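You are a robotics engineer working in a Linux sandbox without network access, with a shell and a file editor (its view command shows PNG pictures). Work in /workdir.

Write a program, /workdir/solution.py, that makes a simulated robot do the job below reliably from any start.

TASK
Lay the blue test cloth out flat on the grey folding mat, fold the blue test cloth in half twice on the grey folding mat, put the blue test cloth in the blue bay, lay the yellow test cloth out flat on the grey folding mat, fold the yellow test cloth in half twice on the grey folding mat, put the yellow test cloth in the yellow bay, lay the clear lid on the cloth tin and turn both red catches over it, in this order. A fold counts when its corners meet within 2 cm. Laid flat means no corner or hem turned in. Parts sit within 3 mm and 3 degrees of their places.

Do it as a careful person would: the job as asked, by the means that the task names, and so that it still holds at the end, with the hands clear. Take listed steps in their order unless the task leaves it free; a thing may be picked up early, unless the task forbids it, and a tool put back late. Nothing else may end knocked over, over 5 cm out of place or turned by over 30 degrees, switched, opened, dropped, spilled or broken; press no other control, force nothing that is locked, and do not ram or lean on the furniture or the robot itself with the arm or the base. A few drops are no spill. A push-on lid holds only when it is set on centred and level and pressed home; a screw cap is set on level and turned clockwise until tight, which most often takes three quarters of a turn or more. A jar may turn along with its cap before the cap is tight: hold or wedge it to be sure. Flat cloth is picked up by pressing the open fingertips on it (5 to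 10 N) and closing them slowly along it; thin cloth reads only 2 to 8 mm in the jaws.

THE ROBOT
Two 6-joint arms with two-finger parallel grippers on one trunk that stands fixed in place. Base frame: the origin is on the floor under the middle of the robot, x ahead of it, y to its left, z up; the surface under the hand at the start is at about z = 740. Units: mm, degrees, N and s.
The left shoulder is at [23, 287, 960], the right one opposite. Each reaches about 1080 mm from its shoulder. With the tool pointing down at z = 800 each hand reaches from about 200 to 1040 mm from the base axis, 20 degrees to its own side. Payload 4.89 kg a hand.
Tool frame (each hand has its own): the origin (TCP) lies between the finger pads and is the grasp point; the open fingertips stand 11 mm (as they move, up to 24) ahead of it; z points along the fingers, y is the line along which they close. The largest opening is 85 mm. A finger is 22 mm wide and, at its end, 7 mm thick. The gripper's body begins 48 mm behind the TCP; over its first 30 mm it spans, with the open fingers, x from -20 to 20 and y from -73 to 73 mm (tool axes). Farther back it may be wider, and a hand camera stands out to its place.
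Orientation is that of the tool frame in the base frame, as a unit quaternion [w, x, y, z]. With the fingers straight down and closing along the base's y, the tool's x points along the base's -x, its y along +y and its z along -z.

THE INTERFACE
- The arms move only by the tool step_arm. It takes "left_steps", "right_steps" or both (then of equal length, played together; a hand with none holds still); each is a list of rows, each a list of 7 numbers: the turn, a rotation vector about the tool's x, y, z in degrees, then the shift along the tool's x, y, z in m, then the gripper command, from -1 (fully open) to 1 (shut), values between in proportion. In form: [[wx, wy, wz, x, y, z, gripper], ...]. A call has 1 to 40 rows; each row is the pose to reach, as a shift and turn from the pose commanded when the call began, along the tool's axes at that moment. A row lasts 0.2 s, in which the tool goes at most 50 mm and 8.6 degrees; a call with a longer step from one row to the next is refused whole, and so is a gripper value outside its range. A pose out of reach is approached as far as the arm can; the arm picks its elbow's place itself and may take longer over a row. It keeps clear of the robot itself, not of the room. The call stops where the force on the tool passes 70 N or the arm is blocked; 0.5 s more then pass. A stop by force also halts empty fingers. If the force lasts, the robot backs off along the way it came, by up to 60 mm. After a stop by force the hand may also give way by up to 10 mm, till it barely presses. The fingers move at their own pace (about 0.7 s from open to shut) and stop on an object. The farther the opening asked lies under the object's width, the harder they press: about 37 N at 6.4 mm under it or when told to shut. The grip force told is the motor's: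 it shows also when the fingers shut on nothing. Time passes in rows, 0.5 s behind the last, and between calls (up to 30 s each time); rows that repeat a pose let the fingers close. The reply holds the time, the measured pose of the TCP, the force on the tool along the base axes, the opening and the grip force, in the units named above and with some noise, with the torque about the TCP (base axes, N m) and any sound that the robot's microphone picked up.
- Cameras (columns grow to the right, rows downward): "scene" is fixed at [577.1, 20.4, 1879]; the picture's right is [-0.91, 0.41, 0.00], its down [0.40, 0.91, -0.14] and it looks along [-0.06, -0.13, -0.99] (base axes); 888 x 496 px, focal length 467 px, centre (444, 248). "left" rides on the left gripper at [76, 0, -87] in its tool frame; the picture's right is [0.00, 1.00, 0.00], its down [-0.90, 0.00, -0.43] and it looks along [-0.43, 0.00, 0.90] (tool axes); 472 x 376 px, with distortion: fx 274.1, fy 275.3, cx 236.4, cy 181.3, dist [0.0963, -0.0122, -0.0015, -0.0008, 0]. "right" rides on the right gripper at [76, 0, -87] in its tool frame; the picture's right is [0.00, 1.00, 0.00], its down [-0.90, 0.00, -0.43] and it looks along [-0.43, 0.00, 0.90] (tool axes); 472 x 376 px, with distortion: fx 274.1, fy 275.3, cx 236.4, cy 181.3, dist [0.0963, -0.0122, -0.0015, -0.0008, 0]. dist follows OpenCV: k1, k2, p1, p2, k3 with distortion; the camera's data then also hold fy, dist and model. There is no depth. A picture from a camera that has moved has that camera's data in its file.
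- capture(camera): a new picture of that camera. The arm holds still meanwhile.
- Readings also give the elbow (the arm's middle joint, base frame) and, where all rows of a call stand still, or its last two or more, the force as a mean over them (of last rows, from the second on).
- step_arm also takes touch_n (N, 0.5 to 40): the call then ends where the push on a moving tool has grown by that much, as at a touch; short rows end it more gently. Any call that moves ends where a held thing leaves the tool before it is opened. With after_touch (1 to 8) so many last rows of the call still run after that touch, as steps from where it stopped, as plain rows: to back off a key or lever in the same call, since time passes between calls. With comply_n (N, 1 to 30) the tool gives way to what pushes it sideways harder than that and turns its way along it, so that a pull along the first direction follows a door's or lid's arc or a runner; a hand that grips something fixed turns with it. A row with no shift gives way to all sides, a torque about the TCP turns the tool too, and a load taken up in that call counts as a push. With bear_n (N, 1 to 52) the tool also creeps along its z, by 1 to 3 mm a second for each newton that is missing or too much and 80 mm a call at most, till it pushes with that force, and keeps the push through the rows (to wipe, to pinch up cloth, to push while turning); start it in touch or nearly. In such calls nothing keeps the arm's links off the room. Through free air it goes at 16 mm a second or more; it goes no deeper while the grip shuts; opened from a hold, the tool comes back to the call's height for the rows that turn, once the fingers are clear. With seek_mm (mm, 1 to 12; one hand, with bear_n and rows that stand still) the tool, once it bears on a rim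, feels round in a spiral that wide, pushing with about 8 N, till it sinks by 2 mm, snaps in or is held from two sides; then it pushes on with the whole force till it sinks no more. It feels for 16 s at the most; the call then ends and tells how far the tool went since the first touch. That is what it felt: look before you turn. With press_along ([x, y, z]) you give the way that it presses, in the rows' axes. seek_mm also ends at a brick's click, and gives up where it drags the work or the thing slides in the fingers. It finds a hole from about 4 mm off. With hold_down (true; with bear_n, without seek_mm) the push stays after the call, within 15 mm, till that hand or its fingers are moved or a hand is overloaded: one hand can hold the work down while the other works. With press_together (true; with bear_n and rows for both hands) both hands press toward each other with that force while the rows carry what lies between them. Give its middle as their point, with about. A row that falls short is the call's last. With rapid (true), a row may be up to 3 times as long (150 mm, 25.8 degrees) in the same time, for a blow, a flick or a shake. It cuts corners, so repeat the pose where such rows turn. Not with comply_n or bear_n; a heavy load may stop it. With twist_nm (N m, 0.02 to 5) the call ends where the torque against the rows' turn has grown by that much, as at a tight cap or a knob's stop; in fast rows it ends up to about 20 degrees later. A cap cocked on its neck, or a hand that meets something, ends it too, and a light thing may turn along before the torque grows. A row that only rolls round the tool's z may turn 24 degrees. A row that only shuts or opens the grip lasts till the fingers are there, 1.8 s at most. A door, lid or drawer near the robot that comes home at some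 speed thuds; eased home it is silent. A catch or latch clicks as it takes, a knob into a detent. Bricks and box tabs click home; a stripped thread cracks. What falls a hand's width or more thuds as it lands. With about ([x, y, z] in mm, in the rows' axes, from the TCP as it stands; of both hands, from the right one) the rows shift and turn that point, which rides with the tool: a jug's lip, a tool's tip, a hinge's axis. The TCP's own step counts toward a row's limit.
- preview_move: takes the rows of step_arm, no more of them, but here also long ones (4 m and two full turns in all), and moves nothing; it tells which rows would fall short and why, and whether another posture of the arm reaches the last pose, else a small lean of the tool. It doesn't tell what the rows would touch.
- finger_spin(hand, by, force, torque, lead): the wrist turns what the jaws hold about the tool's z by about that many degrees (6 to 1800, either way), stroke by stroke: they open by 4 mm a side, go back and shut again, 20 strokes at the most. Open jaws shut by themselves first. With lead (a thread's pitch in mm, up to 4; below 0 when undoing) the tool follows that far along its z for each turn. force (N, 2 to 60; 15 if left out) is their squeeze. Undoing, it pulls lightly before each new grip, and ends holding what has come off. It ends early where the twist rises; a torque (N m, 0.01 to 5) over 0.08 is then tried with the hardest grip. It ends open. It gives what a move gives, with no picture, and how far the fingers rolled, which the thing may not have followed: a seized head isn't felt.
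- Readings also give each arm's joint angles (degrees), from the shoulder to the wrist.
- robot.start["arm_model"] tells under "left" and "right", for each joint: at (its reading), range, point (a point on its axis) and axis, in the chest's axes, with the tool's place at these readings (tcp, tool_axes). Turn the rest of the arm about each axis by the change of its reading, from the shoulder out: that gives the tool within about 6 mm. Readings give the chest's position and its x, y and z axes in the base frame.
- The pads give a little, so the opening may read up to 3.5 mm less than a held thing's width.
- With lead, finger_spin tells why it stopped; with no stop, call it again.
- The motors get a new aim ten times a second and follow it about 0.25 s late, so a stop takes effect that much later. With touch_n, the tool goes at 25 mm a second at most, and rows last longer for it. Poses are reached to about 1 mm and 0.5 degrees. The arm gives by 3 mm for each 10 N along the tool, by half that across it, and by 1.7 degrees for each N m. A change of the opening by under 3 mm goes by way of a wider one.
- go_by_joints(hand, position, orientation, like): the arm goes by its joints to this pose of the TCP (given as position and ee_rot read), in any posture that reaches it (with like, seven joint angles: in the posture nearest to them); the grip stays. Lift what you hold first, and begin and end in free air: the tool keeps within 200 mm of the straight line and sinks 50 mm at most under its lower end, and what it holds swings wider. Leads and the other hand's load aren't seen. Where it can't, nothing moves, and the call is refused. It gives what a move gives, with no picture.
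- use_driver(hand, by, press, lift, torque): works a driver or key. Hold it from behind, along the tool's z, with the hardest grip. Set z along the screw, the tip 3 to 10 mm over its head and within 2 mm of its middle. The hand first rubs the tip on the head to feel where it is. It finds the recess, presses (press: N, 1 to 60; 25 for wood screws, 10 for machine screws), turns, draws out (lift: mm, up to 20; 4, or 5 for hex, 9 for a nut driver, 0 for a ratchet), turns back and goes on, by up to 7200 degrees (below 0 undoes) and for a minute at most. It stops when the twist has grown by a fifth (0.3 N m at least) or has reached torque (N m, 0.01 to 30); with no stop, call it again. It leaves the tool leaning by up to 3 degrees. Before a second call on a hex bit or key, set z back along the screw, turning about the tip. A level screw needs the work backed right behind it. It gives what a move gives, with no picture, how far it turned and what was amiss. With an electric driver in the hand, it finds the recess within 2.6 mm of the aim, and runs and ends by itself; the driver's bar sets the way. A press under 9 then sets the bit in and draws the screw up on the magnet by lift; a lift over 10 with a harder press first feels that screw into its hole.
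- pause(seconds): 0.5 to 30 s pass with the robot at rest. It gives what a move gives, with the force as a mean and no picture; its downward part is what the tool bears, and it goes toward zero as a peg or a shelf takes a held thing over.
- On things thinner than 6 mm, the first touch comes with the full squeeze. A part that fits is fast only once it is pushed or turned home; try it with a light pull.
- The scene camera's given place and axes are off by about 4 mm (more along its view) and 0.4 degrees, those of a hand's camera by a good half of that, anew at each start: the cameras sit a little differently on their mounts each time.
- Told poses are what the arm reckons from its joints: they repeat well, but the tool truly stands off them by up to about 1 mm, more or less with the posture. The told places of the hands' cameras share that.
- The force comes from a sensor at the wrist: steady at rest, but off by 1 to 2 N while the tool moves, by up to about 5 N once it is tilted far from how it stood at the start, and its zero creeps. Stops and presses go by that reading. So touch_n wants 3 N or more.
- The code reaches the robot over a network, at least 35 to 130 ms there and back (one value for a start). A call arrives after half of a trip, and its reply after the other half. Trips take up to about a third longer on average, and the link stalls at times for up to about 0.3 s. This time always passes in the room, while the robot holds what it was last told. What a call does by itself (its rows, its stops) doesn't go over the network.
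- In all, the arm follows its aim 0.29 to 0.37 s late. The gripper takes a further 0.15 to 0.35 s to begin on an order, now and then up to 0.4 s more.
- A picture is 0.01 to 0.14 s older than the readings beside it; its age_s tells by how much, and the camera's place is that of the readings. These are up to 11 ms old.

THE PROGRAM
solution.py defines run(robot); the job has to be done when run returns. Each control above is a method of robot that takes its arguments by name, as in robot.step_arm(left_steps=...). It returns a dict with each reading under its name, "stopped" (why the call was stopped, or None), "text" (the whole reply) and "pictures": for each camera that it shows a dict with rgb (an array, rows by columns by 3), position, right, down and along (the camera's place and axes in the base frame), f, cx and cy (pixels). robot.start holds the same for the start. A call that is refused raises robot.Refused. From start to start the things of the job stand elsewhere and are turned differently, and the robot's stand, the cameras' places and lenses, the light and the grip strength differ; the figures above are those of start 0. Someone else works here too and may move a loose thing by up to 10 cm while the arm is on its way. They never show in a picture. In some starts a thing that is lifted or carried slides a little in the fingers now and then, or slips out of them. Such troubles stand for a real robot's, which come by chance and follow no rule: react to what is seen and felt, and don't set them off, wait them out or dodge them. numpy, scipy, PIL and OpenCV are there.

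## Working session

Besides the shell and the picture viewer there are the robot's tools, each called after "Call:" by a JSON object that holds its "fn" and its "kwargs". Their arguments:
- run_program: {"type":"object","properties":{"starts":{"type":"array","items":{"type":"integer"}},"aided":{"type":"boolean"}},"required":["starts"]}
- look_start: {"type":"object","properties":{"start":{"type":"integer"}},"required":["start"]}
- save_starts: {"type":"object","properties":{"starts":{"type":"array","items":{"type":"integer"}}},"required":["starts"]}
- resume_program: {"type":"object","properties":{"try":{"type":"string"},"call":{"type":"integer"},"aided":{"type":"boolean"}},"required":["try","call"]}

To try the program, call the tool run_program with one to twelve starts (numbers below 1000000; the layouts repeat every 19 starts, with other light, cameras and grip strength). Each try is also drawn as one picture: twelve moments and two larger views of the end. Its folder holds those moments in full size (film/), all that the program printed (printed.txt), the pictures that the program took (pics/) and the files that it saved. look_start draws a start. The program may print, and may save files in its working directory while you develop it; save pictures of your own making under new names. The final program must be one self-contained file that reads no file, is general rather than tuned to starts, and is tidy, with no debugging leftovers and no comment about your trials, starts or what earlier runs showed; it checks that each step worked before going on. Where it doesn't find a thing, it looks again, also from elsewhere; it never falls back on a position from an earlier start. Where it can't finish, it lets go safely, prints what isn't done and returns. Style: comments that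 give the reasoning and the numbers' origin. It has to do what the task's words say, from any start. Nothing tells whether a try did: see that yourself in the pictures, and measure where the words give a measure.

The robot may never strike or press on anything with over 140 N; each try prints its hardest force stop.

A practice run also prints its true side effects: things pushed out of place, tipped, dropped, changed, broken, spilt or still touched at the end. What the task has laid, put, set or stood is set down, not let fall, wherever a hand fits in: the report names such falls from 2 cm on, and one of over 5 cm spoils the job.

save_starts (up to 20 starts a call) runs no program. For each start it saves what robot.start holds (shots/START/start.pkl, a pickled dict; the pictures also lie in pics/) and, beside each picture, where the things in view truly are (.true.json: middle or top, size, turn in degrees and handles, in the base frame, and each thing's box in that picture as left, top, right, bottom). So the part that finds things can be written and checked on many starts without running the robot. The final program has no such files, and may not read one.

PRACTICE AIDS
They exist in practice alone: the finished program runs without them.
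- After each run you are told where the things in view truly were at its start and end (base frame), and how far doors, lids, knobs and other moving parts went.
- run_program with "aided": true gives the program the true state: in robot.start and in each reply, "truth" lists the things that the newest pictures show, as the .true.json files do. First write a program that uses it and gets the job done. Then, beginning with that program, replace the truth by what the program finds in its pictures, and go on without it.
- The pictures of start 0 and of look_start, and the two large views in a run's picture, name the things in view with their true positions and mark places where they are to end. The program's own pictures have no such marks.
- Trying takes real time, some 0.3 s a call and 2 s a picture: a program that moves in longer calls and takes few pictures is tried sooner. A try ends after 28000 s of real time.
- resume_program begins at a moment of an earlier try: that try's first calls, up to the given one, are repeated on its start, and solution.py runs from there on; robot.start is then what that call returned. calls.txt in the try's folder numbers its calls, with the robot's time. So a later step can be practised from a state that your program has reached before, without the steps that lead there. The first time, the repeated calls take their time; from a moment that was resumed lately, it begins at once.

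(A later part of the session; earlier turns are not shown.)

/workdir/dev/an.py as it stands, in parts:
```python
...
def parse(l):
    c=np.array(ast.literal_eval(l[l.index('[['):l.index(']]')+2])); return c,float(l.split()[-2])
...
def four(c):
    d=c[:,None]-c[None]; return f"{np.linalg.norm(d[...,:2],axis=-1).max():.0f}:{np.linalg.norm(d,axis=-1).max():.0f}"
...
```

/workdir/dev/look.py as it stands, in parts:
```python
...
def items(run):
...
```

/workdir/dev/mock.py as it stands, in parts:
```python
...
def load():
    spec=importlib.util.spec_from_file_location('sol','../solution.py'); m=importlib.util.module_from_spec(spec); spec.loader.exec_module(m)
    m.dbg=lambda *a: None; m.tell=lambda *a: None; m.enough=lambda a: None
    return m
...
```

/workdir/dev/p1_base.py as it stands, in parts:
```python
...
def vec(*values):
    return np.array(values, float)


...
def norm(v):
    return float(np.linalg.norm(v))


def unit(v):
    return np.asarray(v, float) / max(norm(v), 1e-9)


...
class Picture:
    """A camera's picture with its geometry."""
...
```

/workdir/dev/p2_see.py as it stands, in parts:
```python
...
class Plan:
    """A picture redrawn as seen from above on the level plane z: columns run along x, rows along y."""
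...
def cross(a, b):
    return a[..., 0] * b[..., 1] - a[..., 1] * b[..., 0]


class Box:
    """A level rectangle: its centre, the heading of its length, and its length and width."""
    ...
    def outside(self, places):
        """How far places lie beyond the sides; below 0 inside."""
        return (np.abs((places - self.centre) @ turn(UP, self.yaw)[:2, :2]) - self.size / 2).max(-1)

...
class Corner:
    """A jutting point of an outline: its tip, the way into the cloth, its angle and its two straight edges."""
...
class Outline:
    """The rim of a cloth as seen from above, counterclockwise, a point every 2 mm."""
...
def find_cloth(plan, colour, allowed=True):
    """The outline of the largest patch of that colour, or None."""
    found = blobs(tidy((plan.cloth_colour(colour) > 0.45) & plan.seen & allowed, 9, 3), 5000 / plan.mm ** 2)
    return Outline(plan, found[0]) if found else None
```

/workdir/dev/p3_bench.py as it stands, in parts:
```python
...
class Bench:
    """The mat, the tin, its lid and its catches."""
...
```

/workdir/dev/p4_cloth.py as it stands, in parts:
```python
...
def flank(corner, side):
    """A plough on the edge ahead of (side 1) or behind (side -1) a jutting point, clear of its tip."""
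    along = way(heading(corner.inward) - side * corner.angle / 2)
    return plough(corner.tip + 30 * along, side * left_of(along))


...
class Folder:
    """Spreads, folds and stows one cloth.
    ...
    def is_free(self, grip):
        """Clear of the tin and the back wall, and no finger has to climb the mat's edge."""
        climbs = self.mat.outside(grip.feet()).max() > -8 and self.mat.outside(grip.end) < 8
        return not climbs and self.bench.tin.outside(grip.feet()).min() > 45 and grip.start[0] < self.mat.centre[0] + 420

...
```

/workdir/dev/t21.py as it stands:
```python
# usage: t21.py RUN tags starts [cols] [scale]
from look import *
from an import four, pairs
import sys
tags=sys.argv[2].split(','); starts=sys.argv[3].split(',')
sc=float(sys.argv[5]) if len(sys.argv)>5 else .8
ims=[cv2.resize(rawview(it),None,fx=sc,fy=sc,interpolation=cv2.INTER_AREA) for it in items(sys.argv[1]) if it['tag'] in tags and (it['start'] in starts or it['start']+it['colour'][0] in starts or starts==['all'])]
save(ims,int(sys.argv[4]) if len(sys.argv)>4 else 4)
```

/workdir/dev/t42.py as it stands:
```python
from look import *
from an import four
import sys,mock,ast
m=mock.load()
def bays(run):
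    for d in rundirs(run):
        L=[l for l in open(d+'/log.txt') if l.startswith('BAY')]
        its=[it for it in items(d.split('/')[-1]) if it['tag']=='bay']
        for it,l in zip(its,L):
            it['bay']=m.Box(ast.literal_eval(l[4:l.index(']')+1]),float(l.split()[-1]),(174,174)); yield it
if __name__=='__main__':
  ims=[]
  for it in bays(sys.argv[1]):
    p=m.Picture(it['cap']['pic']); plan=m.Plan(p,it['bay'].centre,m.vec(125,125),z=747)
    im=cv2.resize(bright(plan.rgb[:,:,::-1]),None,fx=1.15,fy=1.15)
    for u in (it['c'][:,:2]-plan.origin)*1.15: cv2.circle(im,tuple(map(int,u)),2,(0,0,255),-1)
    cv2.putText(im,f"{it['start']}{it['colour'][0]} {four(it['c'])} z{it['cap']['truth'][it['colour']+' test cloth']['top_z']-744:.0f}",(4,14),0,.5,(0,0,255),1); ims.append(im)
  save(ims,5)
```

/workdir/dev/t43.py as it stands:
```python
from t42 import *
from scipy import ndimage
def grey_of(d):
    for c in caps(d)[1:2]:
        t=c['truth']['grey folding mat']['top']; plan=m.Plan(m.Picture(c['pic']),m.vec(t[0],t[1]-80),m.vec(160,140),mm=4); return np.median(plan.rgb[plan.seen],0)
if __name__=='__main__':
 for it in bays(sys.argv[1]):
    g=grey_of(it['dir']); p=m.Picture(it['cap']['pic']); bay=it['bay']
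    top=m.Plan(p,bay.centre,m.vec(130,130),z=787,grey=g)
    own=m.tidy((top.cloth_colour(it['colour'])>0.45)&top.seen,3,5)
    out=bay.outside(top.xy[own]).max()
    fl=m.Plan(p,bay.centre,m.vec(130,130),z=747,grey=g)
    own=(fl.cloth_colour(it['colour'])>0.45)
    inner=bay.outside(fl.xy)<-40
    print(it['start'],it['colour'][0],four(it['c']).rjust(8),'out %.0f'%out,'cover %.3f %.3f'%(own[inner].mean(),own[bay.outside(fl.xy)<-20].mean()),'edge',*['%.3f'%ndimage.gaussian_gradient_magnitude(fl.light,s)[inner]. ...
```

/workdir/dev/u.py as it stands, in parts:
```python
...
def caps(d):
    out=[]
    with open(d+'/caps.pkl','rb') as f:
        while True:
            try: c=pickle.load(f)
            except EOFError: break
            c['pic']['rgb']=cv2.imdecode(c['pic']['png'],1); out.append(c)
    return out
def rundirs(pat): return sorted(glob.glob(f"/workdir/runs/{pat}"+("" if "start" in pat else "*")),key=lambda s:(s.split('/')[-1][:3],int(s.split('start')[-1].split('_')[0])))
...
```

View /workdir/dev/v/s.jpg

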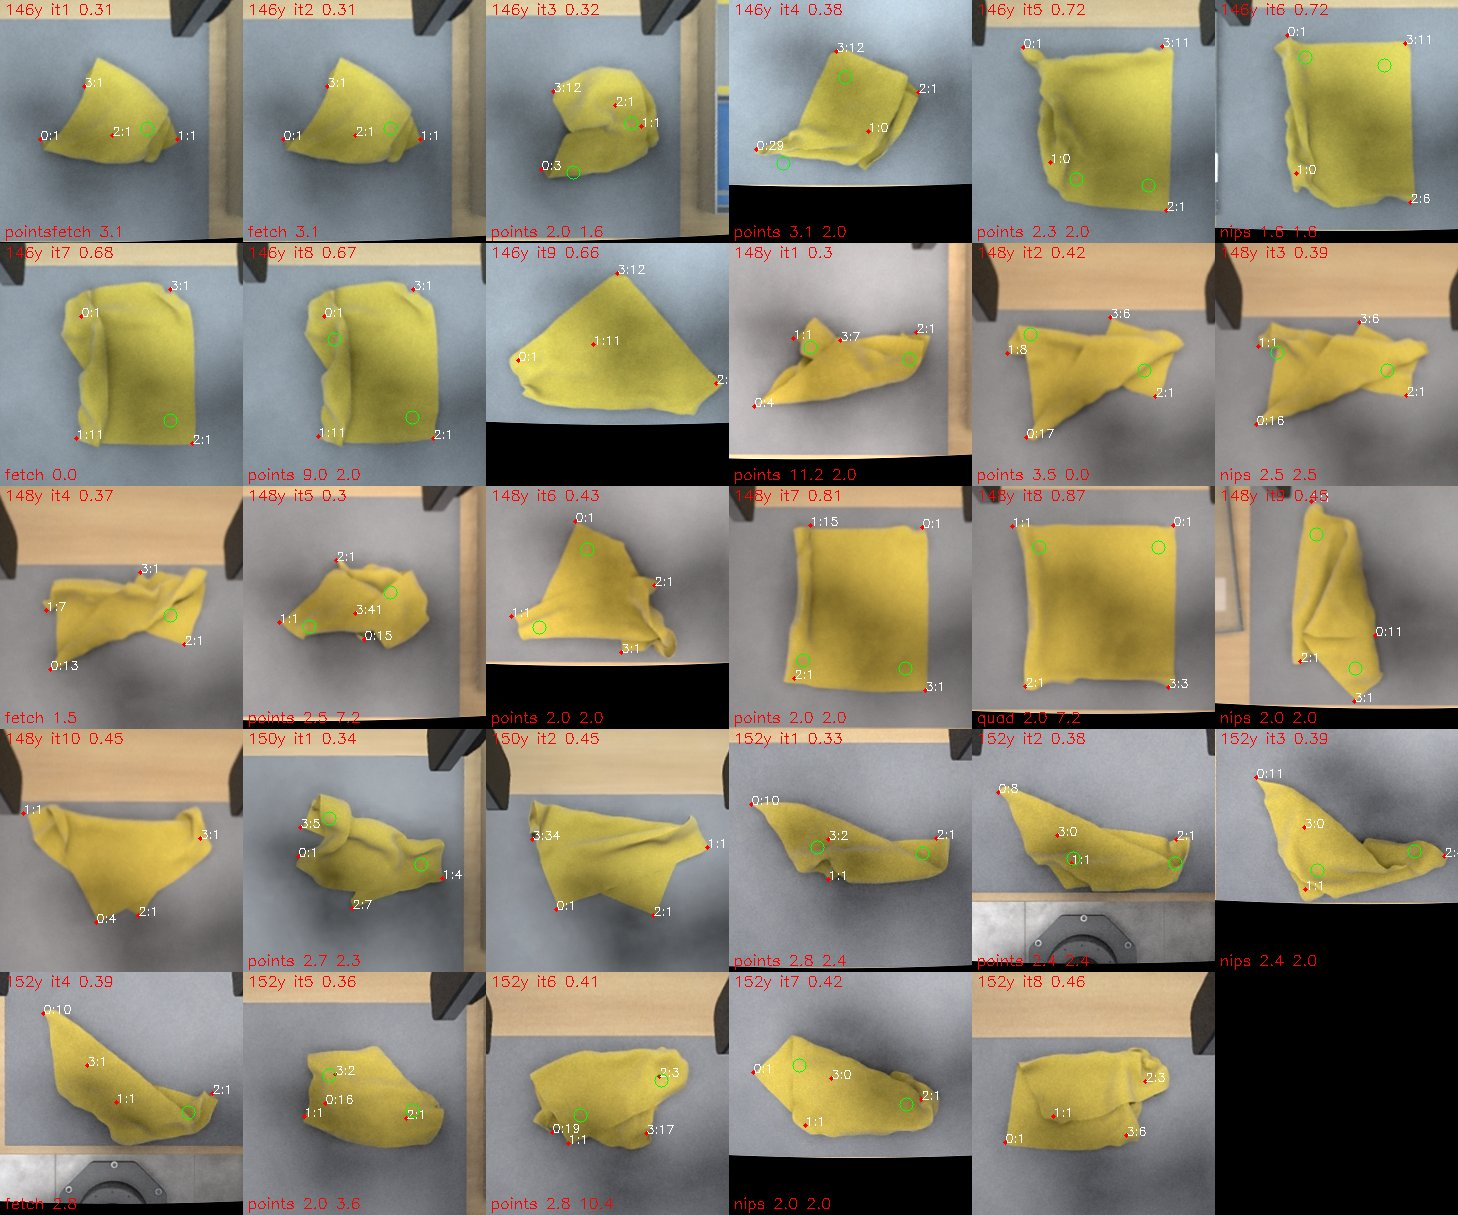

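```bash
cd /workdir/dev; cat > t46.py <<'E'
from t43 import *
import re,pickle,os
def cases(runs):
    out=[]
    for run in runs:
      for d in rundirs(run):
        L=open(d+'/log.txt').read().split('\n'); g=None; seq=[it for it in items(d.split('/')[-1]) if it['tag'][:2]=='it' and it['tag']!='iron']
        for k,it in enumerate(seq):
            if it['tag']=='it0' and it['c'][:,0].mean()>700+0*k and 'grey folding mat' not in it['cap']['truth']: continue
            if g is None: g=grey_of(d); mat=np.array(caps(d)[1]['truth']['grey folding mat']['top'][:2])
            i=next(k for k,l in enumerate(L) if l.startswith(f"[{it['n']} "))
            held=None; kind=''
            for l in L[i::-1]:
                if l.startswith('WIDTH'): w=float(l.split()[1])
                if l.startswith('PAIR'):
                    a=float(l.split('ahead')[1].split()[0]); mid=mat+m.vec(0,np.clip(-80-mat[1],0,70)); e=mid+m.vec(a*115,0); held=[e+(0,110),e-(0,110)]; break
                if l.startswith(('FETCH','REDO')): held=[mat+m.vec(0,np.clip(-80-mat[1],0,70)-165)]; break
                if l.startswith('MOUNT'): break
            if held is None or it['tag']=='it0' and it['c'][:,0].mean()>mat[0]+200: continue
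            for l in L[i+1:]:
                if l.startswith('CHOICE'): kind=l.split()[1]; break
                if l.startswith('FETCH'): kind='fetch'; break
                if l.startswith('GRIP'): break
            p=m.Picture(it['cap']['pic']); plan=m.Plan(p,mat,m.vec(300,360),z=745,grey=g)
            tin=m.Box(mat+m.vec(45,-360),0,(358,184))
            o=m.find_cloth(plan,it['colour'],tin.outside(plan.xy)>8)
            if o is None: continue
            nxt=seq[k+1] if k+1<len(seq) and seq[k+1]['colour']==it['colour'] and seq[k+1]['tag']!='it0' else None
            out.append(dict(name=d.split('/')[-1][:3]+'_'+it['start']+it['colour'][0],tag=it['tag'],n=it['n'],o=o.__dict__|{'corners':[c.__dict__ for c in o.corners]},c=it['c'],op=it['op'],held=held,mat=mat,kind=kind,nxt=nxt['op'] if nxt else None,colour=it['colour']))
    return out
if __name__=='__main__':
    C=cases(sys.argv[1].split(',')); pickle.dump(C,open('cases.pkl','wb')); print(len(C))
E
time python3 t46.py 058,059,060,061,062,063,064,065
cat > t47.py <<'E'
import pickle,numpy as np,mock,sys
m=mock.load()
def folder(c,m=m):
    o=m.Outline.__new__(m.Outline); o.__dict__.update(c['o']); o.corners=[m.Corner(**k) for k in c['o']['corners']]
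    b=m.Bench(None); b.mat=c['mat']; b.tin=m.Box(b.mat+m.vec(45,-360),0,(358,184)); f=m.Folder(None,b,c['colour']); f.held=c['held']; return f,o
C=pickle.load(open('cases.pkl','rb'))
if __name__=='__main__':
  for c in C:
    if c['name']+c['tag'] in sys.argv[1:]:
        f,o=folder(c); print(c['name'],c['tag'],c['kind'],'held',np.round(c['held']).tolist(),'mat',c['mat'])
        tr=lambda p: m.norm(p-f.held[0]) if len(f.held)==1 else abs(m.cross(m.unit(f.held[1]-f.held[0]),p-f.held[0]))
        far=max(map(tr,o.points))
        for k in o.corners:
            d=np.linalg.norm(c['c'][:,:2]-k.tip,axis=1)
            print('  ',k.tip.round(),'ang %.0f'%k.angle,np.round(k.edges),'share %.2f'%(tr(k.tip)/far),'true',d.argmin(),round(d.min()),[f.is_free(m.flank(k,s)) for s in (1,-1)])
E
python3 t47.py 065_146yit5 065_146yit6 065_148yit1 065_148yit2 065_152yit1 065_152yit2 065_152yit4 065_148yit7
```

```text
408
065_146y it5 points held [[660.0, 30.0], [660.0, -190.0]] mat [545. -82.]
   [ 693. -207.] ang 83 [ 22. 268.] share 0.14 true 3 10 [np.True_, np.True_]
   [689.  34.] ang 36 [45. 30.] share 0.12 true 0 3 [np.True_, np.True_]
   [443. -35.] ang 143 [147.  46.] share 0.92 true 1 65 [np.True_, np.True_]
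   [ 426. -205.] ang 87 [265. 163.] share 0.99 true 2 2 [np.True_, np.True_]
065_146y it6 nips held [[430.0, 30.0], [430.0, -190.0]] mat [545. -82.]
   [ 667. -164.] ang 95 [182. 260.] share 0.96 true 3 4 [np.True_, np.True_]
   [662.  54.] ang 85 [31. 27.] share 0.94 true 0 27 [np.True_, np.True_]
   [427.  23.] ang 97 [17. 59.] share 0.01 true 1 27 [np.True_, np.True_]
   [ 408. -173.] ang 68 [260.  42.] share 0.09 true 2 5 [np.True_, np.True_]
065_148y it1 points held [[545.0, -245.0]] mat [545. -82.]
   [ 559. -288.] ang 71 [106.  58.] share 0.18 true 2 19 [np.True_, np.True_]
   [ 587. -100.] ang 88 [43. 51.] share 0.60 true 1 46 [np.True_, np.True_]
   [558. -73.] ang 126 [30. 39.] share 0.69 true 1 7 [np.True_, np.True_]
   [451. -13.] ang 54 [138.  71.] share 1.00 true 0 14 [np.True_, np.True_]
065_148y it2 points held [[660.0, 30.0], [660.0, -190.0]] mat [545. -82.]
   [ 671. -222.] ang 84 [38. 30.] share 0.07 true 2 99 [np.True_, np.True_]
   [ 710. -108.] ang 95 [31. 67.] share 0.34 true 3 6 [np.True_, np.True_]
   [698.  49.] ang 115 [ 35. 139.] share 0.25 true 1 47 [np.True_, np.True_]
   [658.  63.] ang 87 [27. 34.] share 0.01 true 1 5 [np.True_, np.True_]
   [515.  31.] ang 34 [172.  30.] share 0.98 true 0 4 [np.True_, np.True_]
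   [ 584. -180.] ang 96 [82. 63.] share 0.52 true 2 2 [np.True_, np.True_]
065_148y it7 points held [[660.0, 30.0], [660.0, -190.0]] mat [545. -82.]
   [ 684. -199.] ang 109 [ 50. 260.] share 0.10 true 0 8 [np.True_, np.True_]
   [691.  14.] ang 78 [139. 167.] share 0.13 true 1 25 [np.True_, np.True_]
   [440.  32.] ang 85 [187.  95.] share 0.92 true 2 16 [np.True_, np.True_]
   [ 425. -200.] ang 92 [260. 179.] share 0.99 true 3 3 [np.True_, np.True_]
065_152y it1 points held [[545.0, -245.0]] mat [545. -82.]
   [ 571. -263.] ang 77 [99. 49.] share 0.10 true 2 17 [np.True_, np.True_]
   [625.  53.] ang 55 [35. 82.] share 1.00 true 0 6 [np.True_, np.True_]
   [517. -19.] ang 117 [ 39. 119.] share 0.74 true 1 51 [np.True_, np.True_]
   [503. -70.] ang 163 [19. 34.] share 0.58 true 1 2 [np.True_, np.True_]
   [ 522. -261.] ang 119 [49. 47.] share 0.09 true 2 51 [np.True_, np.True_]
065_152y it2 points held [[430.0, 30.0], [430.0, -190.0]] mat [545. -82.]
   [ 449. -207.] ang 61 [34. 74.] share 0.18 true 2 21 [np.True_, np.True_]
   [530. 104.] ang 38 [ 42. 113.] share 0.96 true 0 6 [np.True_, np.True_]
   [408.  45.] ang 150 [23. 39.] share 0.22 true 3 58 [np.True_, np.True_]
   [366.  -4.] ang 117 [39. 51.] share 0.61 true 1 41 [False, np.True_]
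   [ 381. -187.] ang 135 [67. 43.] share 0.47 true 2 65 [np.True_, False]
065_152y it4 fetch held [[430.0, 30.0], [430.0, -190.0]] mat [545. -82.]
   [ 435. -193.] ang 77 [26. 52.] share 0.03 true 2 11 [np.True_, np.True_]
   [580.  90.] ang 52 [78. 30.] share 0.99 true 0 5 [np.True_, np.True_]
   [448.  69.] ang 139 [ 59. 127.] share 0.12 true 3 64 [np.True_, np.True_]
   [368. -24.] ang 129 [39. 31.] share 0.41 true 1 60 [False, np.True_]
real	0m50.751s
user	0m47.466s
sys	0m4.060s
```

```bash
cd /workdir/dev; cat > t48.py <<'E'
from t47 import *
rows=[]
for c in C:
    f,o=folder(c)
    if o.area>0.84*274**2: continue
    tr=lambda p: m.norm(p-f.held[0]) if len(f.held)==1 else abs(m.cross(m.unit(f.held[1]-f.held[0]),p-f.held[0]))
    far=max(map(tr,o.points))
    for k in o.corners:
        d=np.linalg.norm(c['c'][:,:2]-k.tip,axis=1)
        rows.append((k.angle,min(k.edges),max(k.edges),tr(k.tip)/far,len(f.held),d.min()<16))
R=np.array(rows,float); print(len(R),R[:,5].mean())
for h in (1,2):
    print('held',h,'rows angle, cols share')
    for a,b in ((0,45),(45,60),(60,75),(75,85),(85,100),(100,115),(115,135),(135,400)):
        print(f'{a:4d}',*[f"{R[s,5].mean() if s.any() else 0:.2f}({s.sum():3d})" for lo,hi in((0,.25),(.25,.5),(.5,.75),(.75,.92),(.92,1.1)) for s in [(R[:,4]==h)&(R[:,0]>=a)&(R[:,0]<b)&(R[:,3]>=lo)&(R[:,3]<hi)]])
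print('edges (60..110 deg): rows min edge, cols max edge')
for a,b in ((0,30),(30,45),(45,70),(70,400)):
    print(a,*[f"{R[s,5].mean() if s.any() else 0:.2f}({s.sum():3d})" for lo,hi in((0,50),(50,80),(80,130),(130,400)) for s in [(R[:,0]>60)&(R[:,0]<110)&(R[:,1]>=a)&(R[:,1]<b)&(R[:,2]>=lo)&(R[:,2]<hi)]])
E
python3 t48.py
cat > t49.py <<'E'
# outcome by the true nature of the pair that was gripped
from t47 import *
import re,ast,glob,collections
out=collections.defaultdict(list)
for c in C:
    if c['kind'] in('','fetch') or c['nxt'] is None or c['op']>0.84: continue
    run,name=c['name'].split('_'); L=open(f'../runs/{run}_start{name[:-1]}/log.txt').read().split('\n')
    i=next(k for k,l in enumerate(L) if l.startswith(f"[{c['n']} ")); pts=None
    for l in L[i+1:]:
        if l.startswith('GRIP'): pts=[ast.literal_eval(x) for x in re.findall(r'[lr]:(\[[^\]]*\])',prev)]; gaps=[float(x) for x in l.split()[1:]]; break
        if 'step_arm' in l: prev=l
    if not pts or len(pts)!=2: continue
    D=np.linalg.norm(np.array(pts)[:,None,:2]-c['c'][None,:,:2],axis=-1); k=D.argmin(1); t=D.min(1)<62
    nat='none' if not t.any() else 'one' if not t.all() or k[0]==k[1] else 'diag' if (k[0]-k[1])%2==0 else 'adj'
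    out[('new' if int(run)>=64 else 'old',c['kind'],nat)].append((c['op'],c['nxt']))
for k,v in sorted(out.items()): v=np.array(v); print(k,len(v),v.mean(0).round(2),'p>0.7',(v[:,1]>0.7).mean().round(2))
E
python3 t49.py
```

```text
1288 0.46273291925465837
held 1 rows angle, cols share
   0 0.00(  0) 0.00(  0) 0.00(  0) 0.00(  0) 1.00(  1)
  45 0.50(  2) 0.00(  0) 1.00(  1) 0.00(  0) 1.00( 13)
  60 0.20( 10) 0.00(  0) 0.50(  2) 1.00(  2) 0.75(  8)
  75 0.46( 13) 0.50(  2) 1.00(  3) 0.60(  5) 0.76( 17)
  85 0.43( 35) 0.67( 12) 0.68( 19) 0.32( 25) 0.84( 56)
 100 0.18( 33) 0.50(  6) 0.77( 13) 0.07( 14) 0.46( 13)
 115 0.11( 57) 0.08( 13) 0.31( 26) 0.09( 32) 0.43( 14)
 135 0.11( 37) 0.27( 11) 0.18( 28) 0.05( 20) 0.09( 11)
held 2 rows angle, cols share
   0 1.00(  6) 0.00(  0) 0.00(  0) 1.00(  1) 1.00(  3)
  45 0.80( 10) 1.00(  1) 1.00(  1) 1.00(  4) 1.00(  4)
  60 0.80( 30) 0.75(  4) 0.50(  2) 1.00(  1) 0.86(  7)
  75 0.84( 50) 0.00(  4) 1.00(  2) 0.80(  5) 0.67( 15)
  85 0.49( 59) 0.54( 24) 0.79( 24) 0.76( 17) 0.89(103)
 100 0.38( 53) 0.18( 17) 0.53( 15) 0.44(  9) 0.76( 21)
 115 0.20( 71) 0.11( 28) 0.50( 14) 0.25( 12) 0.23( 13)
 135 0.20( 56) 0.09( 22) 0.29( 14) 0.43(  7) 0.00(  5)
edges (60..110 deg): rows min edge, cols max edge
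0 0.60( 43) 0.61( 33) 0.71(  7) 0.70( 10)
30 0.60( 50) 0.58( 73) 0.56( 43) 0.40( 52)
45 1.00(  1) 0.66( 47) 0.67( 60) 0.64( 50)
70 0.00(  0) 0.75(  4) 0.79( 38) 0.78(172)
('new', 'hem', 'adj') 39 [0.68 0.87] p>0.7 0.9
('new', 'hem', 'diag') 3 [0.66 0.93] p>0.7 1.0
('new', 'hem', 'one') 5 [0.51 0.64] p>0.7 0.0
('new', 'nips', 'adj') 14 [0.49 0.54] p>0.7 0.29
('new', 'nips', 'diag') 2 [0.43 0.41] p>0.7 0.0
('new', 'nips', 'one') 3 [0.5  0.59] p>0.7 0.33
('new', 'points', 'adj') 70 [0.51 0.69] p>0.7 0.59
('new', 'points', 'diag') 20 [0.44 0.59] p>0.7 0.15
('new', 'points', 'one') 7 [0.37 0.56] p>0.7 0.0
('new', 'quad', 'adj') 3 [0.83 0.93] p>0.7 1.0
('old', 'hem', 'adj') 11 [0.75 0.93] p>0.7 1.0
('old', 'nips', 'adj') 5 [0.51 0.76] p>0.7 0.8
('old', 'nips', 'diag') 2 [0.49 0.5 ] p>0.7 0.0
('old', 'nips', 'one') 1 [0.54 0.39] p>0.7 0.0
('old', 'points', 'adj') 31 [0.54 0.78] p>0.7 0.81
('old', 'points', 'diag') 6 [0.45 0.67] p>0.7 0.33
('old', 'points', 'one') 3 [0.46 0.62] p>0.7 0.0
```

```bash
cd /workdir/dev; for s in 147 151 149 154 155; do echo == $s; grep -nE -A22 "TRUE fold1" ../runs/065_start$s/log.txt | grep -vE "TRUE|capture|QUAD" | cut -c1-230 | head -20; done; python3 t21.py 065 hover,drag 147b,151b,149b,154b,155b 5 0.62
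```

```text
== 147
122-[74 391s t=169.0] step_arm 13  l:[484.3, -27.1, 871.3] F[-0.6, 0.1, 0.2] T[-0.03, -0.07] g45.2/0.2 r:[484.4, -224.2, 899.3] F[0.1, 0.3, 1.1] T[-0.06, 0.03] g45.2/0.1
123-[75 392s t=170.8] step_arm 5  l:[484.7, -32.6, 779.7] F[-2.2, -0.6, 0.5] T[0.08, -0.34] g45.2/0.0 r:[481.7, -158.5, 789.0] F[-0.1, 0.0, 0.5] T[0.01, -0.03] g45.2/0.1
125-HEM 0.5 17.0 9
126-HEM 0.5 -20.0 0
128-[77 395s t=172.2] step_arm 3  r:[483.5, -158.6, 790.1] F[-0.4, 0.0, 0.2] T[-0.01, -0.06] g45.2/0.1
129-[78 399s t=173.9] step_arm 5  r:[483.1, -157.9, 765.6] F[-1.1, -0.3, 7.2] T[-0.12, -0.01] g45.5/0.6
130-FELT right 7.0
131-[79 406s t=175.6] step_arm 5  l:[485.4, -32.0, 778.5] F[-0.2, -1.0, 0.6] T[0.14, -0.01] g45.2/0.0
132-[80 411s t=177.2] step_arm 4  l:[485.0, -33.4, 766.4] F[0.1, 0.4, 0.4] T[-0.05, 0.02] g45.2/0.1
133-FELT left -0.2
134-[81 417s t=178.5] step_arm 3  l:[485.5, -33.5, 765.6] F[-1.2, 1.0, 4.6] T[-0.02, -0.06] g45.2/0.3
135-FELT left 4.0
136-[82 425s t=180.4] step_arm 6  l:[485.3, -40.5, 765.7] F[-1.3, 4.5, 7.1] T[0.09, 0.09] g45.2/1.4
138-HEM 7.0 15.0 10
139-HEM 5.5 8.5 9
141-[84 432s t=182.2] step_arm 5  l:[485.5, -46.5, 765.8] F[-0.5, 5.0, 6.2] T[0.03, 0.06] g45.2/0.7
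== 151
107-[66 344s t=145.5] step_arm 13  l:[529.5, -29.4, 871.8] F[0.2, -0.2, 0.4] T[0.03, 0.05] g44.8/0.1 r:[532.5, -228.1, 899.7] F[0.5, -0.1, 0.9] T[0.02, 0.09] g45.1/0.0
108-[67 346s t=147.2] step_arm 5  l:[529.3, -36.8, 779.0] F[0.2, 0.3, 0.2] T[-0.02, 0.01] g44.8/0.0 r:[530.8, -160.9, 789.3] F[1.1, -0.1, 0.8] T[0.02, 0.15] g45.1/0.0
110-HEM 1.5 20.5 10
111-HEM 1.0 20.0 4
113-[69 348s t=148.7] step_arm 3  r:[531.3, -160.4, 789.3] F[0.1, -0.8, 0.9] T[0.1, 0.03] g45.1/0.1
114-[70 351s t=150.4] step_arm 5  r:[532.3, -160.9, 765.1] F[-0.3, 0.0, 3.7] T[-0.03, 0.0] g45.6/0.5
115-FELT right 2.8
116-[71 360s t=152.2] step_arm 5  l:[529.4, -36.4, 778.7] F[0.1, 0.0, 1.3] T[-0.01, 0.02] g44.8/0.0
117-[72 365s t=153.8] step_arm 4  l:[529.2, -36.2, 766.2] F[0.0, -0.3, 1.4] T[0.03, 0.0] g44.8/0.1
118-FELT left 0.1
119-[73 370s t=155.1] step_arm 3  l:[529.3, -36.3, 765.4] F[-0.3, 0.2, 4.2] T[0.05, 0.01] g45.1/0.1
120-FELT left 2.9
121-[74 379s t=157.1] step_arm 6  l:[529.2, -44.9, 765.3] F[-0.2, 3.0, 4.1] T[-0.06, -0.07] g45.1/0.6
123-HEM 9.0 12.0 16
124-HEM 10.0 23.5 5
126-[76 391s t=159.1] step_arm 6  l:[529.8, -51.5, 765.2] F[0.4, 7.6, 4.3] T[-0.46, 0.03] g45.1/0.7
--
395-[217 1688s t=501.0] step_arm 13  l:[530.7, -30.6, 872.4] F[0.5, -0.4, 1.6] T[0.03, 0.08] g44.8/0.0 r:[530.9, -229.1, 900.6] F[0.0, -0.2, 0.0] T[0.07, 0.0] g45.1/0.0
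396-[218 1689s t=502.7] step_arm 5  l:[530.0, -36.0, 780.0] F[0.2, -0.3, 0.8] T[0.08, 0.01] g44.8/0.1 r:[531.6, -161.3, 789.1] F[0.1, -0.4, 0.4] T[0.07, 0.0] g45.1/0.1
398-HEM 0.5 19.5 7
== 149
96-[60 336s t=139.7] step_arm 13  l:[431.4, -29.2, 872.2] F[0.7, 0.4, -0.1] T[-0.07, 0.12] g44.9/0.0 r:[434.2, -225.3, 899.7] F[-0.8, 0.2, 0.1] T[-0.04, -0.13] g45.2/0.1
97-[61 338s t=141.5] step_arm 5  l:[431.9, -35.3, 780.4] F[0.2, -0.3, -0.3] T[0.03, 0.04] g44.9/0.1 r:[431.5, -159.1, 789.7] F[-0.4, 0.3, 0.3] T[-0.05, -0.06] g45.2/0.1
99-HEM 0.0 19.5 12
100-HEM 0.5 19.5 18
102-[63 340s t=143.0] step_arm 3  r:[432.4, -159.0, 789.8] F[-0.5, 0.2, 0.3] T[-0.04, -0.09] g45.2/0.1
103-[64 343s t=144.8] step_arm 5  r:[432.9, -158.3, 765.3] F[-1.3, -0.4, 8.9] T[-0.1, -0.06] g46.0/1.2
104-FELT right 8.6
105-[65 348s t=146.6] step_arm 5  l:[431.6, -35.2, 778.4] F[1.1, -0.3, -0.6] T[0.05, 0.16] g45.2/0.0
106-[66 353s t=148.1] step_arm 4  l:[431.3, -34.0, 766.6] F[0.4, 0.0, 3.0] T[0.11, 0.1] g45.2/0.1
107-FELT left 3.6
108-[67 360s t=150.1] step_arm 6  l:[431.5, -42.6, 766.3] F[0.8, 1.4, 2.8] T[-0.01, 0.09] g45.2/0.6
110-HEM 0.5 8.5 9
111-HEM 2.0 4.5 12
113-[69 368s t=151.8] step_arm 4  l:[431.6, -44.4, 766.5] F[0.2, 1.3, 3.5] T[0.0, 0.05] g45.2/0.0
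115-HEM 1.0 10.5 20
116-HEM 3.0 5.5 12
--
259-[152 1301s t=381.0] step_arm 13  l:[432.7, -28.3, 870.5] F[0.3, -1.5, 0.5] T[0.19, 0.06] g45.2/0.0 r:[433.4, -228.0, 899.1] F[-0.5, -0.1, -0.5] T[-0.01, -0.12] g45.2/0.1
260-[153 1304s t=382.8] step_arm 5  l:[432.7, -34.2, 780.6] F[0.2, -1.4, 0.6] T[0.2, 0.03] g45.2/0.0 r:[433.0, -160.7, 789.9] F[-0.4, -0.1, -0.2] T[0.01, -0.11] g45.2/0.1
262-HEM 1.0 19.5 26
== 154
134-[85 482s t=193.3] step_arm 13  l:[482.5, -29.8, 871.3] F[-0.3, 0.2, 0.4] T[-0.02, -0.04] g44.6/0.1 r:[481.9, -228.1, 899.7] F[0.2, 0.0, -0.6] T[0.0, 0.03] g44.6/0.1
135-[86 484s t=195.0] step_arm 5  l:[480.5, -36.8, 779.9] F[-0.1, -0.3, 0.2] T[0.08, -0.01] g44.6/0.0 r:[482.5, -161.6, 788.9] F[-0.4, -0.8, 0.0] T[0.14, -0.06] g44.6/0.0
137-HEM 2.0 21.5 9
138-HEM 1.0 22.0 12
140-[88 487s t=196.4] step_arm 3  r:[482.5, -160.2, 790.2] F[-0.5, -0.6, 0.2] T[0.1, -0.08] g44.6/0.1
141-[89 494s t=198.3] step_arm 6  r:[482.1, -162.4, 764.7] F[-1.7, -0.8, 4.9] T[-0.05, -0.05] g45.4/1.1
142-FELT right 4.7
143-[90 505s t=200.1] step_arm 5  l:[480.7, -37.8, 778.4] F[0.2, 0.2, 0.3] T[-0.02, 0.03] g44.6/0.1
144-[91 515s t=201.6] step_arm 4  l:[480.7, -37.3, 766.9] F[-0.1, 0.4, 2.9] T[-0.04, -0.05] g45.4/0.3
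145-FELT left 2.6
146-[92 526s t=203.5] step_arm 6  l:[480.9, -45.5, 766.5] F[-0.5, 1.9, 3.7] T[-0.12, -0.13] g45.4/0.3
148-HEM 1.5 8.0 21
149-HEM 1.0 4.0 11
151-BARE -0.5 5.0
152-[94 540s t=205.7] step_arm 7  l:[480.9, -33.9, 766.6] F[-0.8, -0.2, 6.3] T[0.13, -0.08] g45.4/1.0
153-FELT left 6.0
154-[95 562s t=208.7] step_arm 9  l:[480.8, -32.8, 769.1] F[0.2, -1.2, 2.0] T[0.14, -0.05] g6.8/1.5 r:[482.1, -162.4, 767.3] F[-0.1, 0.1, 0.5] T[0.0, -0.07] g6.1/0.1 STOP stopped in row 6 (right hand): the held thing left the tool
--
165-REDO
166-[103 608s t=222.7] step_arm 3  l:[375.1, 205.7, 1019.7] F[-0.9, -0.2, 0.0] T[0.05, -0.12] g44.6/0.1 r:[506.1, -79.4, 1103.7] F[-0.3, -0.6, -0.7] T[0.08, -0.03] g85.0/0.1
== 155
102-[63 352s t=140.1] step_arm 13  l:[583.2, -29.2, 872.0] F[-0.2, -0.2, -0.1] T[0.01, -0.02] g44.8/0.0 r:[584.7, -225.2, 899.4] F[-0.4, -0.2, 0.2] T[0.02, -0.05] g44.8/0.1
103-[64 354s t=141.8] step_arm 5  l:[582.8, -35.9, 780.0] F[-1.1, -0.3, -0.1] T[0.07, -0.15] g45.1/0.2 r:[583.2, -159.0, 789.1] F[-0.2, -0.4, 0.5] T[0.04, -0.01] g44.8/0.0
105-HEM -2.0 16.5 9
106-HEM -1.5 16.5 7
108-[66 356s t=143.1] step_arm 3  r:[584.1, -158.9, 789.4] F[-0.4, -0.1, 0.6] T[0.0, -0.04] g44.8/0.0
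109-[67 359s t=144.8] step_arm 5  r:[584.3, -158.6, 765.0] F[-1.2, -0.4, 5.4] T[0.0, -0.02] g45.1/0.6
110-FELT right 4.8
111-[68 364s t=146.4] step_arm 5  l:[582.3, -32.7, 778.6] F[-0.5, -0.5, 0.4] T[0.07, -0.09] g44.8/0.1
112-[69 369s t=147.9] step_arm 4  l:[582.2, -32.6, 766.6] F[-0.8, -0.8, 1.8] T[0.06, -0.11] g45.1/0.4
113-FELT left 1.4
114-[70 379s t=149.8] step_arm 6  l:[582.6, -40.9, 766.3] F[0.1, 1.1, 3.4] T[0.01, -0.03] g45.1/0.6
116-HEM -1.0 1.5 13
117-HEM -0.5 4.5 17
119-BARE -0.5 3.5
120-[72 388s t=151.9] step_arm 7  l:[582.6, -28.7, 767.2] F[-0.3, -0.9, 5.9] T[0.12, 0.17] g45.1/1.0
121-FELT left 5.5
122-[73 405s t=155.8] step_arm 9  l:[582.2, -27.3, 768.2] F[-1.4, 2.2, 2.9] T[0.13, -0.03] g0.0/25.0 r:[584.3, -159.1, 767.6] F[-1.1, 0.0, 0.7] T[0.0, -0.12] g1.5/29.7
--
132-REDO
133-[80 443s t=168.2] step_arm 3  l:[475.4, 207.1, 1019.4] F[-0.5, -0.1, -0.6] T[0.02, -0.08] g45.1/0.0 r:[607.9, -80.2, 1102.6] F[-1.7, 0.0, 0.5] T[0.0, -0.25] g85.1/0.1
21
```

View /workdir/dev/v/s.jpg

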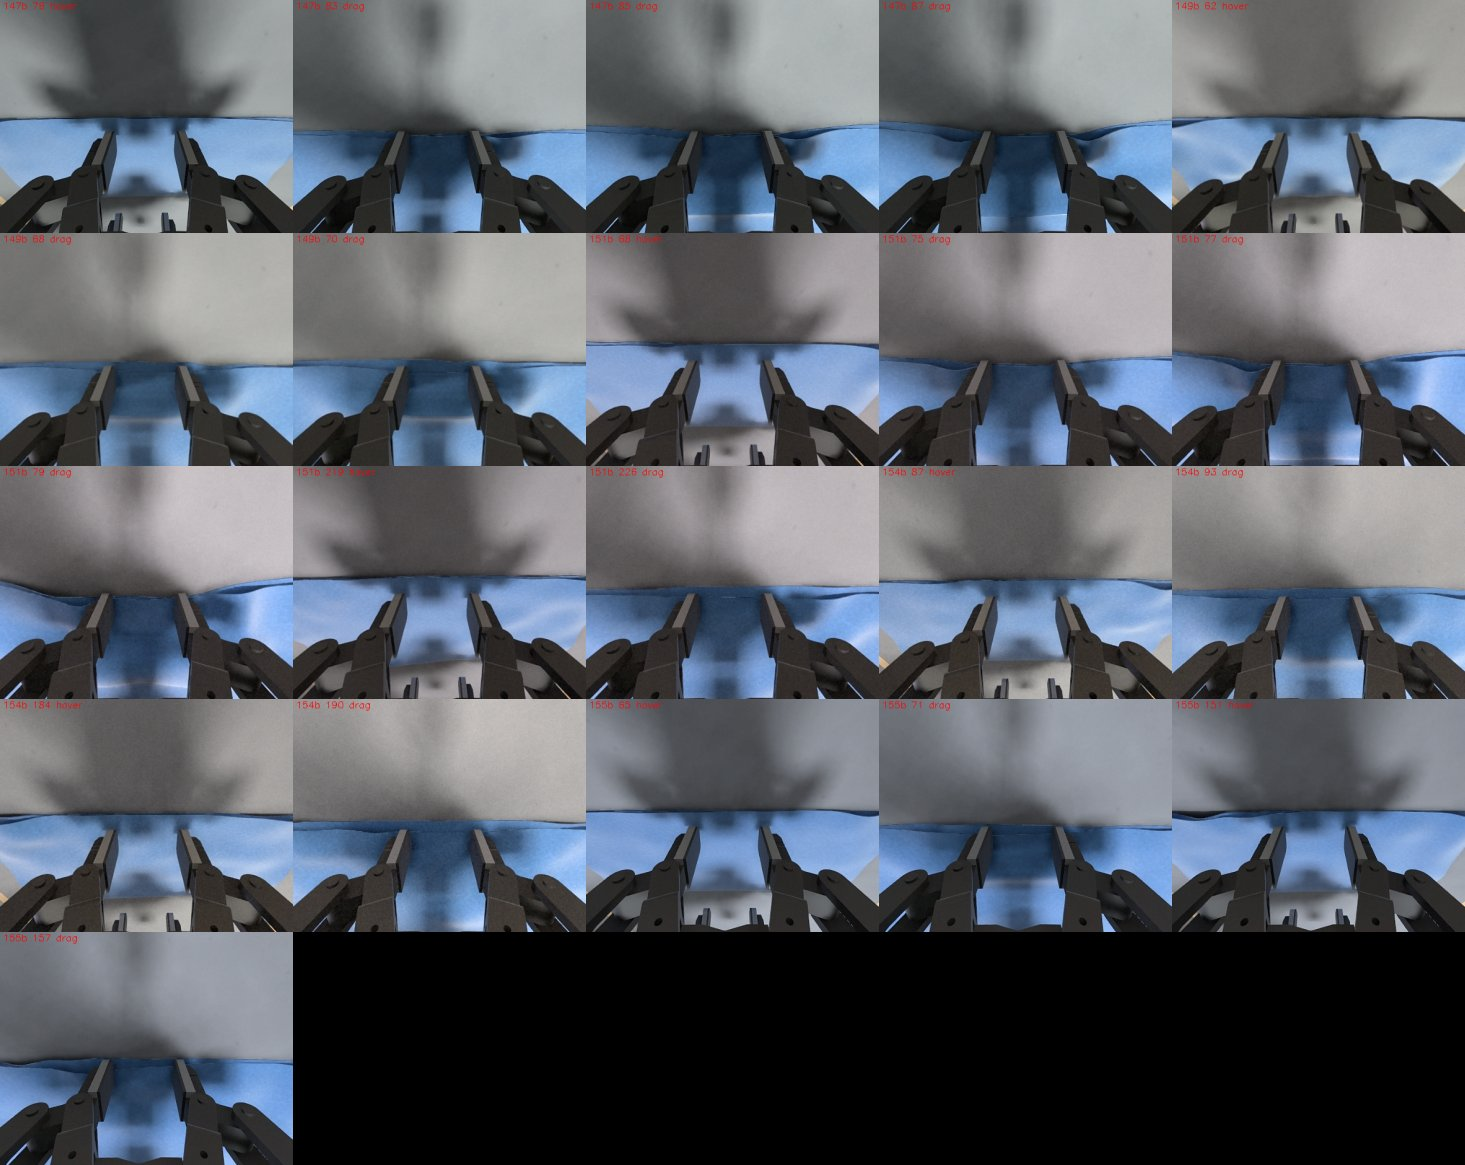

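```bash
cd /workdir/dev; cat > t50.py <<'E'
import sys,re,ast,numpy as np
from u import rundirs
from an import parse,four
rows=[]
for run in sys.argv[1].split(','):
  for d in rundirs(run):
    L=open(d+'/log.txt').read().split('\n'); kw=''
    for i,l in enumerate(L):
        if l.startswith('KW'): kw=' '.join(x for x in l.split() if x.startswith(('drag','inset')))
        if l.startswith('TRUE fold1'): c=parse(l)[0]; col=l.split()[2][0]
        if l.startswith('TRUE hover'):
            h0=[float(x.split()[1]) for x in L[i-2:i]]; s=''; hem=[]; felt=[]; res=''
            for x in L[i+1:]:
                if x.startswith('FELT left'): felt.append(float(x.split()[2]))
                if 'step_arm' in x: prev=x
                if x.startswith('HEM'):
                    hem.append(float(x.split()[1]))
                    if len(hem)%2==0: s+=f" F{re.search(r'l:[^F]*F(\[[^\]]*\])',prev).group(1)} hem{hem[-2]-h0[0]:.1f},{hem[-1]-h0[1]:.1f}"
                if x.startswith('GRIP'): res+=x[4:]
                if 'STOP' in x: res+=' ['+x.split('STOP')[1][11:42]+']'
                if x.startswith(('TRUE fold2','TRUE fold1')): res+=' -> '+four(parse(x)[0]); break
            b=np.sort(c[:,1]); 
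            rows.append((hem[1]-h0[1]+hem[0]-h0[0] if hem else 0,f"{d.split('runs/')[1].replace('_start','_')}{col} {kw} felt{felt[:-1]}{s} |{res}"))
for r in sorted(rows): print(r[1])
E
python3 t50.py 064,065 | grep -v "273:\|27[0-9]:27" | cut -c1-220; grep -A14 -m1 "^BARE" ../runs/065_start154/log.txt | cut -c1-260
```

```text
064_140y drag=13 inset=15 felt[1.9] F[0.0, 2.4, 3.7] hem-2.5,-0.5 | 1.7 2.3 -> 11:11
064_135b drag=9 inset=8 felt[1.5] F[0.7, 1.6, 2.5] hem-0.5,-1.0 | 1.6 2.4 -> 16:16
065_152b  felt[1.6] F[0.9, 2.7, 3.8] hem-1.5,0.0 | 1.6 2.8 -> 10:10
065_154b  felt[2.8] F[-0.4, 1.8, 3.6] hem-0.5,-0.5 | 1.4 2.5 -> 18:19
064_140b drag=13 inset=8 felt[2.4] F[-0.8, 1.2, 4.0] hem0.5,-1.0 | 1.2 3.2 -> 17:19
065_146b  felt[2.3] F[1.0, 0.5, 4.2] hem0.0,-0.5 | 1.6 2.7 -> 11:12
065_154b  felt[2.6] F[-0.5, 1.9, 3.7] hem-0.5,0.0 | [ row 6 (right hand): the held t] 0.0 2.5 -> 236:236
064_134b drag=9 inset=15 felt[3.0] F[-0.1, 2.2, 5.1] hem0.0,0.0 | 1.6 2.7 -> 15:16
064_134y drag=9 inset=15 felt[3.7] F[-0.1, 2.0, 4.8] hem0.5,-0.5 | 2.0 2.3 -> 15:15
065_153b  felt[2.8] F[-0.4, 1.2, 2.7] hem0.0,0.0 | 1.7 1.7 -> 34:38
064_133y drag=13 inset=8 felt[3.8] F[0.6, 1.2, 2.6] hem0.5,0.0 | 1.6 3.2 -> 14:15
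064_135y drag=9 inset=8 felt[1.1] F[0.4, 2.4, 2.7] hem0.0,0.5 | 1.6 1.9 -> 17:17
064_143y drag=9 inset=15 felt[1.8] F[-0.6, 1.8, 3.9] hem0.0,0.5 | 2.0 2.4 -> 25:25
065_150b  felt[2.8] F[0.5, 1.6, 2.7] hem0.0,0.5 | 1.7 2.7 -> 17:17
065_144b  felt[2.1] F[-0.3, 2.2, 3.0] hem0.5,0.5 | 1.6 2.0 -> 11:11
065_145b  felt[1.8] F[0.5, 1.6, 3.3] hem1.0,0.0 | 1.6 3.2 -> 13:14
065_151b  felt[-0.1, 2.9] F[-0.6, 1.6, 5.9] hem0.5,0.5 | 5.6 2.4 -> 240:240
064_133b drag=9 inset=8 felt[3.0] F[-0.3, 0.9, 3.5] hem1.0,0.5 | 1.6 2.3 -> 21:21
064_137b drag=13 inset=15 felt[2.7] F[-0.9, 2.4, 3.3] hem0.5,1.0 | 2.0 2.5 -> 16:16
064_137b drag=9 inset=8 felt[0.7, 4.7] F[-0.7, 2.9, 4.8] hem1.0,0.5 | 0.0 2.5 -> 241:241
064_138b drag=13 inset=8 felt[0.1, 3.8] F[-2.1, 2.3, 6.0] hem1.0,0.5 | 1.6 2.4 -> 13:13
064_142y drag=13 inset=8 felt[2.4] F[-0.4, 1.6, 3.8] hem1.0,0.5 | 1.7 3.1 -> 17:17
064_143b drag=13 inset=8 felt[2.9] F[0.3, 2.2, 3.4] hem0.5,1.0 | 1.5 1.5 -> 8:8
065_149b  felt[3.6] F[0.8, 1.4, 2.8] hem0.5,1.5 F[0.2, 1.3, 3.5] hem1.0,2.5 | 2.0 2.0 -> 61:61
065_155b  felt[1.4] F[0.1, 1.1, 3.4] hem1.0,1.0 | [ row 2 (left hand): the held th] 1.5 0.0 -> 264:264
065_155b  felt[2.8] F[-0.2, 1.6, 3.0] hem1.0,1.0 | [ row 2 (left hand): the held th] 1.5 0.0 -> 264:264
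065_144y  felt[2.6] F[-0.9, 1.9, 4.1] hem2.0,1.0 F[-0.2, 1.8, 4.5] hem2.0,1.0 | 1.6 2.4 -> 14:17
065_145y  felt[0.6, 4.0] F[0.2, 1.7, 4.4] hem2.0,1.0 F[0.0, 1.7, 4.2] hem2.0,0.5 | 1.6 3.2 -> 16:16
065_149y  felt[1.5] F[0.2, 0.4, 2.6] hem1.0,2.0 F[0.4, 0.4, 2.3] hem1.0,2.5 | 1.6 3.1 -> 12:12
064_136b drag=13 inset=8 felt[3.7] F[0.4, 2.4, 3.3] hem1.5,4.0 F[0.1, 4.3, 4.9] hem2.5,7.0 F[1.3, 6.3, 4.3] hem3.5,7.5 | 1.6 1.6 -> 150:150
065_153b  felt[3.4] F[0.1, 2.6, 4.3] hem0.5,5.0 F[-1.5, 4.4, 4.6] hem0.5,6.5 F[-0.9, 5.5, 3.0] hem0.5,6.0 | 2.0 2.0 -> 26:27
064_141b drag=9 inset=8 felt[1.3] F[0.2, 1.4, 2.6] hem4.0,2.5 F[-0.6, 1.6, 1.6] hem4.0,2.5 | 1.7 2.5 -> 38:38
064_139b drag=13 inset=15 felt[1.2] F[0.0, 1.9, 3.0] hem5.5,2.0 F[-0.3, 1.3, 2.7] hem5.5,2.5 | 1.9 2.6 -> 11:17
064_132b drag=9 inset=8 felt[-0.2, 3.7] F[0.0, 3.6, 6.0] hem6.5,2.0 F[0.1, 4.3, 5.6] hem11.5,6.0 F[-0.3, 6.3, 5.5] hem12.0,6.0 | 1.7 2.3 -> 25:25
065_148b  felt[1.1] F[-0.6, 3.0, 3.1] hem5.0,5.5 F[-0.1, 3.2, 3.1] hem5.5,5.5 | 1.5 2.8 -> 10:10
064_142b drag=9 inset=8 felt[2.2] F[0.7, 2.4, 3.5] hem6.5,5.0 F[-0.2, 4.2, 3.2] hem12.0,11.0 F[0.2, 9.9, 3.1] hem17.5,13.5 | 1.7 2.0 -> 93:93
065_147b  felt[-0.2, 4.0] F[-1.3, 4.5, 7.1] hem6.5,5.0 F[-0.5, 5.0, 6.2] hem12.5,11.0 F[-0.6, 10.4, 6.6] hem17.5,16.5 | 1.7 2.0 -> 97:97
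064_139y drag=9 inset=8 felt[1.5] F[0.1, 3.1, 3.7] hem7.0,8.0 F[0.0, 5.7, 3.8] hem14.0,15.5 F[-0.8, 12.9, 3.9] hem16.5,19.5 | 1.6 2.9 -> 19:20
065_151b  felt[0.1, 2.9] F[-0.2, 3.0, 4.1] hem7.5,9.0 F[0.4, 7.6, 4.3] hem14.5,16.0 F[1.5, 13.8, 6.2] hem19.0,21.0 | 1.6 1.6 -> 114:114
BARE -0.5 5.0
[94 540s t=205.7] step_arm 7  l:[480.9, -33.9, 766.6] F[-0.8, -0.2, 6.3] T[0.13, -0.08] g45.4/1.0
FELT left 6.0
[95 562s t=208.7] step_arm 9  l:[480.8, -32.8, 769.1] F[0.2, -1.2, 2.0] T[0.14, -0.05] g6.8/1.5 r:[482.1, -162.4, 767.3] F[-0.1, 0.1, 0.5] T[0.0, -0.07] g6.1/0.1 STOP stopped in row 6 (right hand): the held thing left the tool; the comma
[96 570s t=210.0] step_arm 3  l:[481.2, -33.0, 769.2] F[-0.2, -0.7, 5.3] T[0.06, 0.01] g2.5/33.0 r:[482.2, -161.1, 766.6] F[-0.3, -1.1, -0.5] T[0.15, -0.08] g0.0/23.5
[97 577s t=211.2] step_arm 2  l:[480.5, -33.2, 786.8] F[-0.1, -0.6, -0.8] T[0.05, 0.03] g2.5/33.0 r:[481.7, -161.7, 786.6] F[-1.0, 0.1, -0.9] T[0.0, -0.14] g0.0/23.4
GRIP 0.0 2.5
[98 583s t=212.5] step_arm 3  l:[480.5, -33.1, 769.6] F[0.4, -0.3, 1.3] T[0.08, 0.08] g2.5/33.1 r:[482.5, -161.0, 768.5] F[-0.6, -0.5, -0.1] T[0.1, -0.07] g0.0/23.3
[99 598s t=215.8] step_arm 8  l:[480.9, -33.3, 766.6] F[-0.6, 1.7, 5.9] T[0.15, 0.04] g44.6/0.0 r:[482.4, -161.1, 764.5] F[-0.4, -0.1, 2.6] T[-0.01, -0.05] g44.6/0.5
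[100 602s t=217.3] step_arm 4  l:[480.8, -33.5, 835.1] F[0.1, -0.6, -0.4] T[0.07, 0.05] g44.6/0.1 r:[482.0, -161.4, 834.9] F[-0.1, 0.4, -1.4] T[-0.04, -0.02] g44.6/0.0
[101 605s t=221.3] step_arm 16  l:[375.1, 205.8, 1021.3] F[-0.8, 0.0, -0.7] T[0.03, -0.12] g44.6/0.1 r:[506.8, -80.1, 1102.5] F[-0.1, -0.3, -1.1] T[0.05, 0.0] g85.0/0.1
[102 607s t=None] capture  {'camera': 'right'}
TRUE fold1 blue [[360.0, -23.0, 745.0], [596.0, -24.0, 743.0], [595.0, -26.0, 746.0], [367.0, -27.0, 747.0]] 0.45 766.0
QUAD 44.7 [136.3, 256.0, 132.7, 239.7] [0.7, 1.9, 1.6, 3.3] [0.5, 6.4, 5.4, 4.5]
REDO
```

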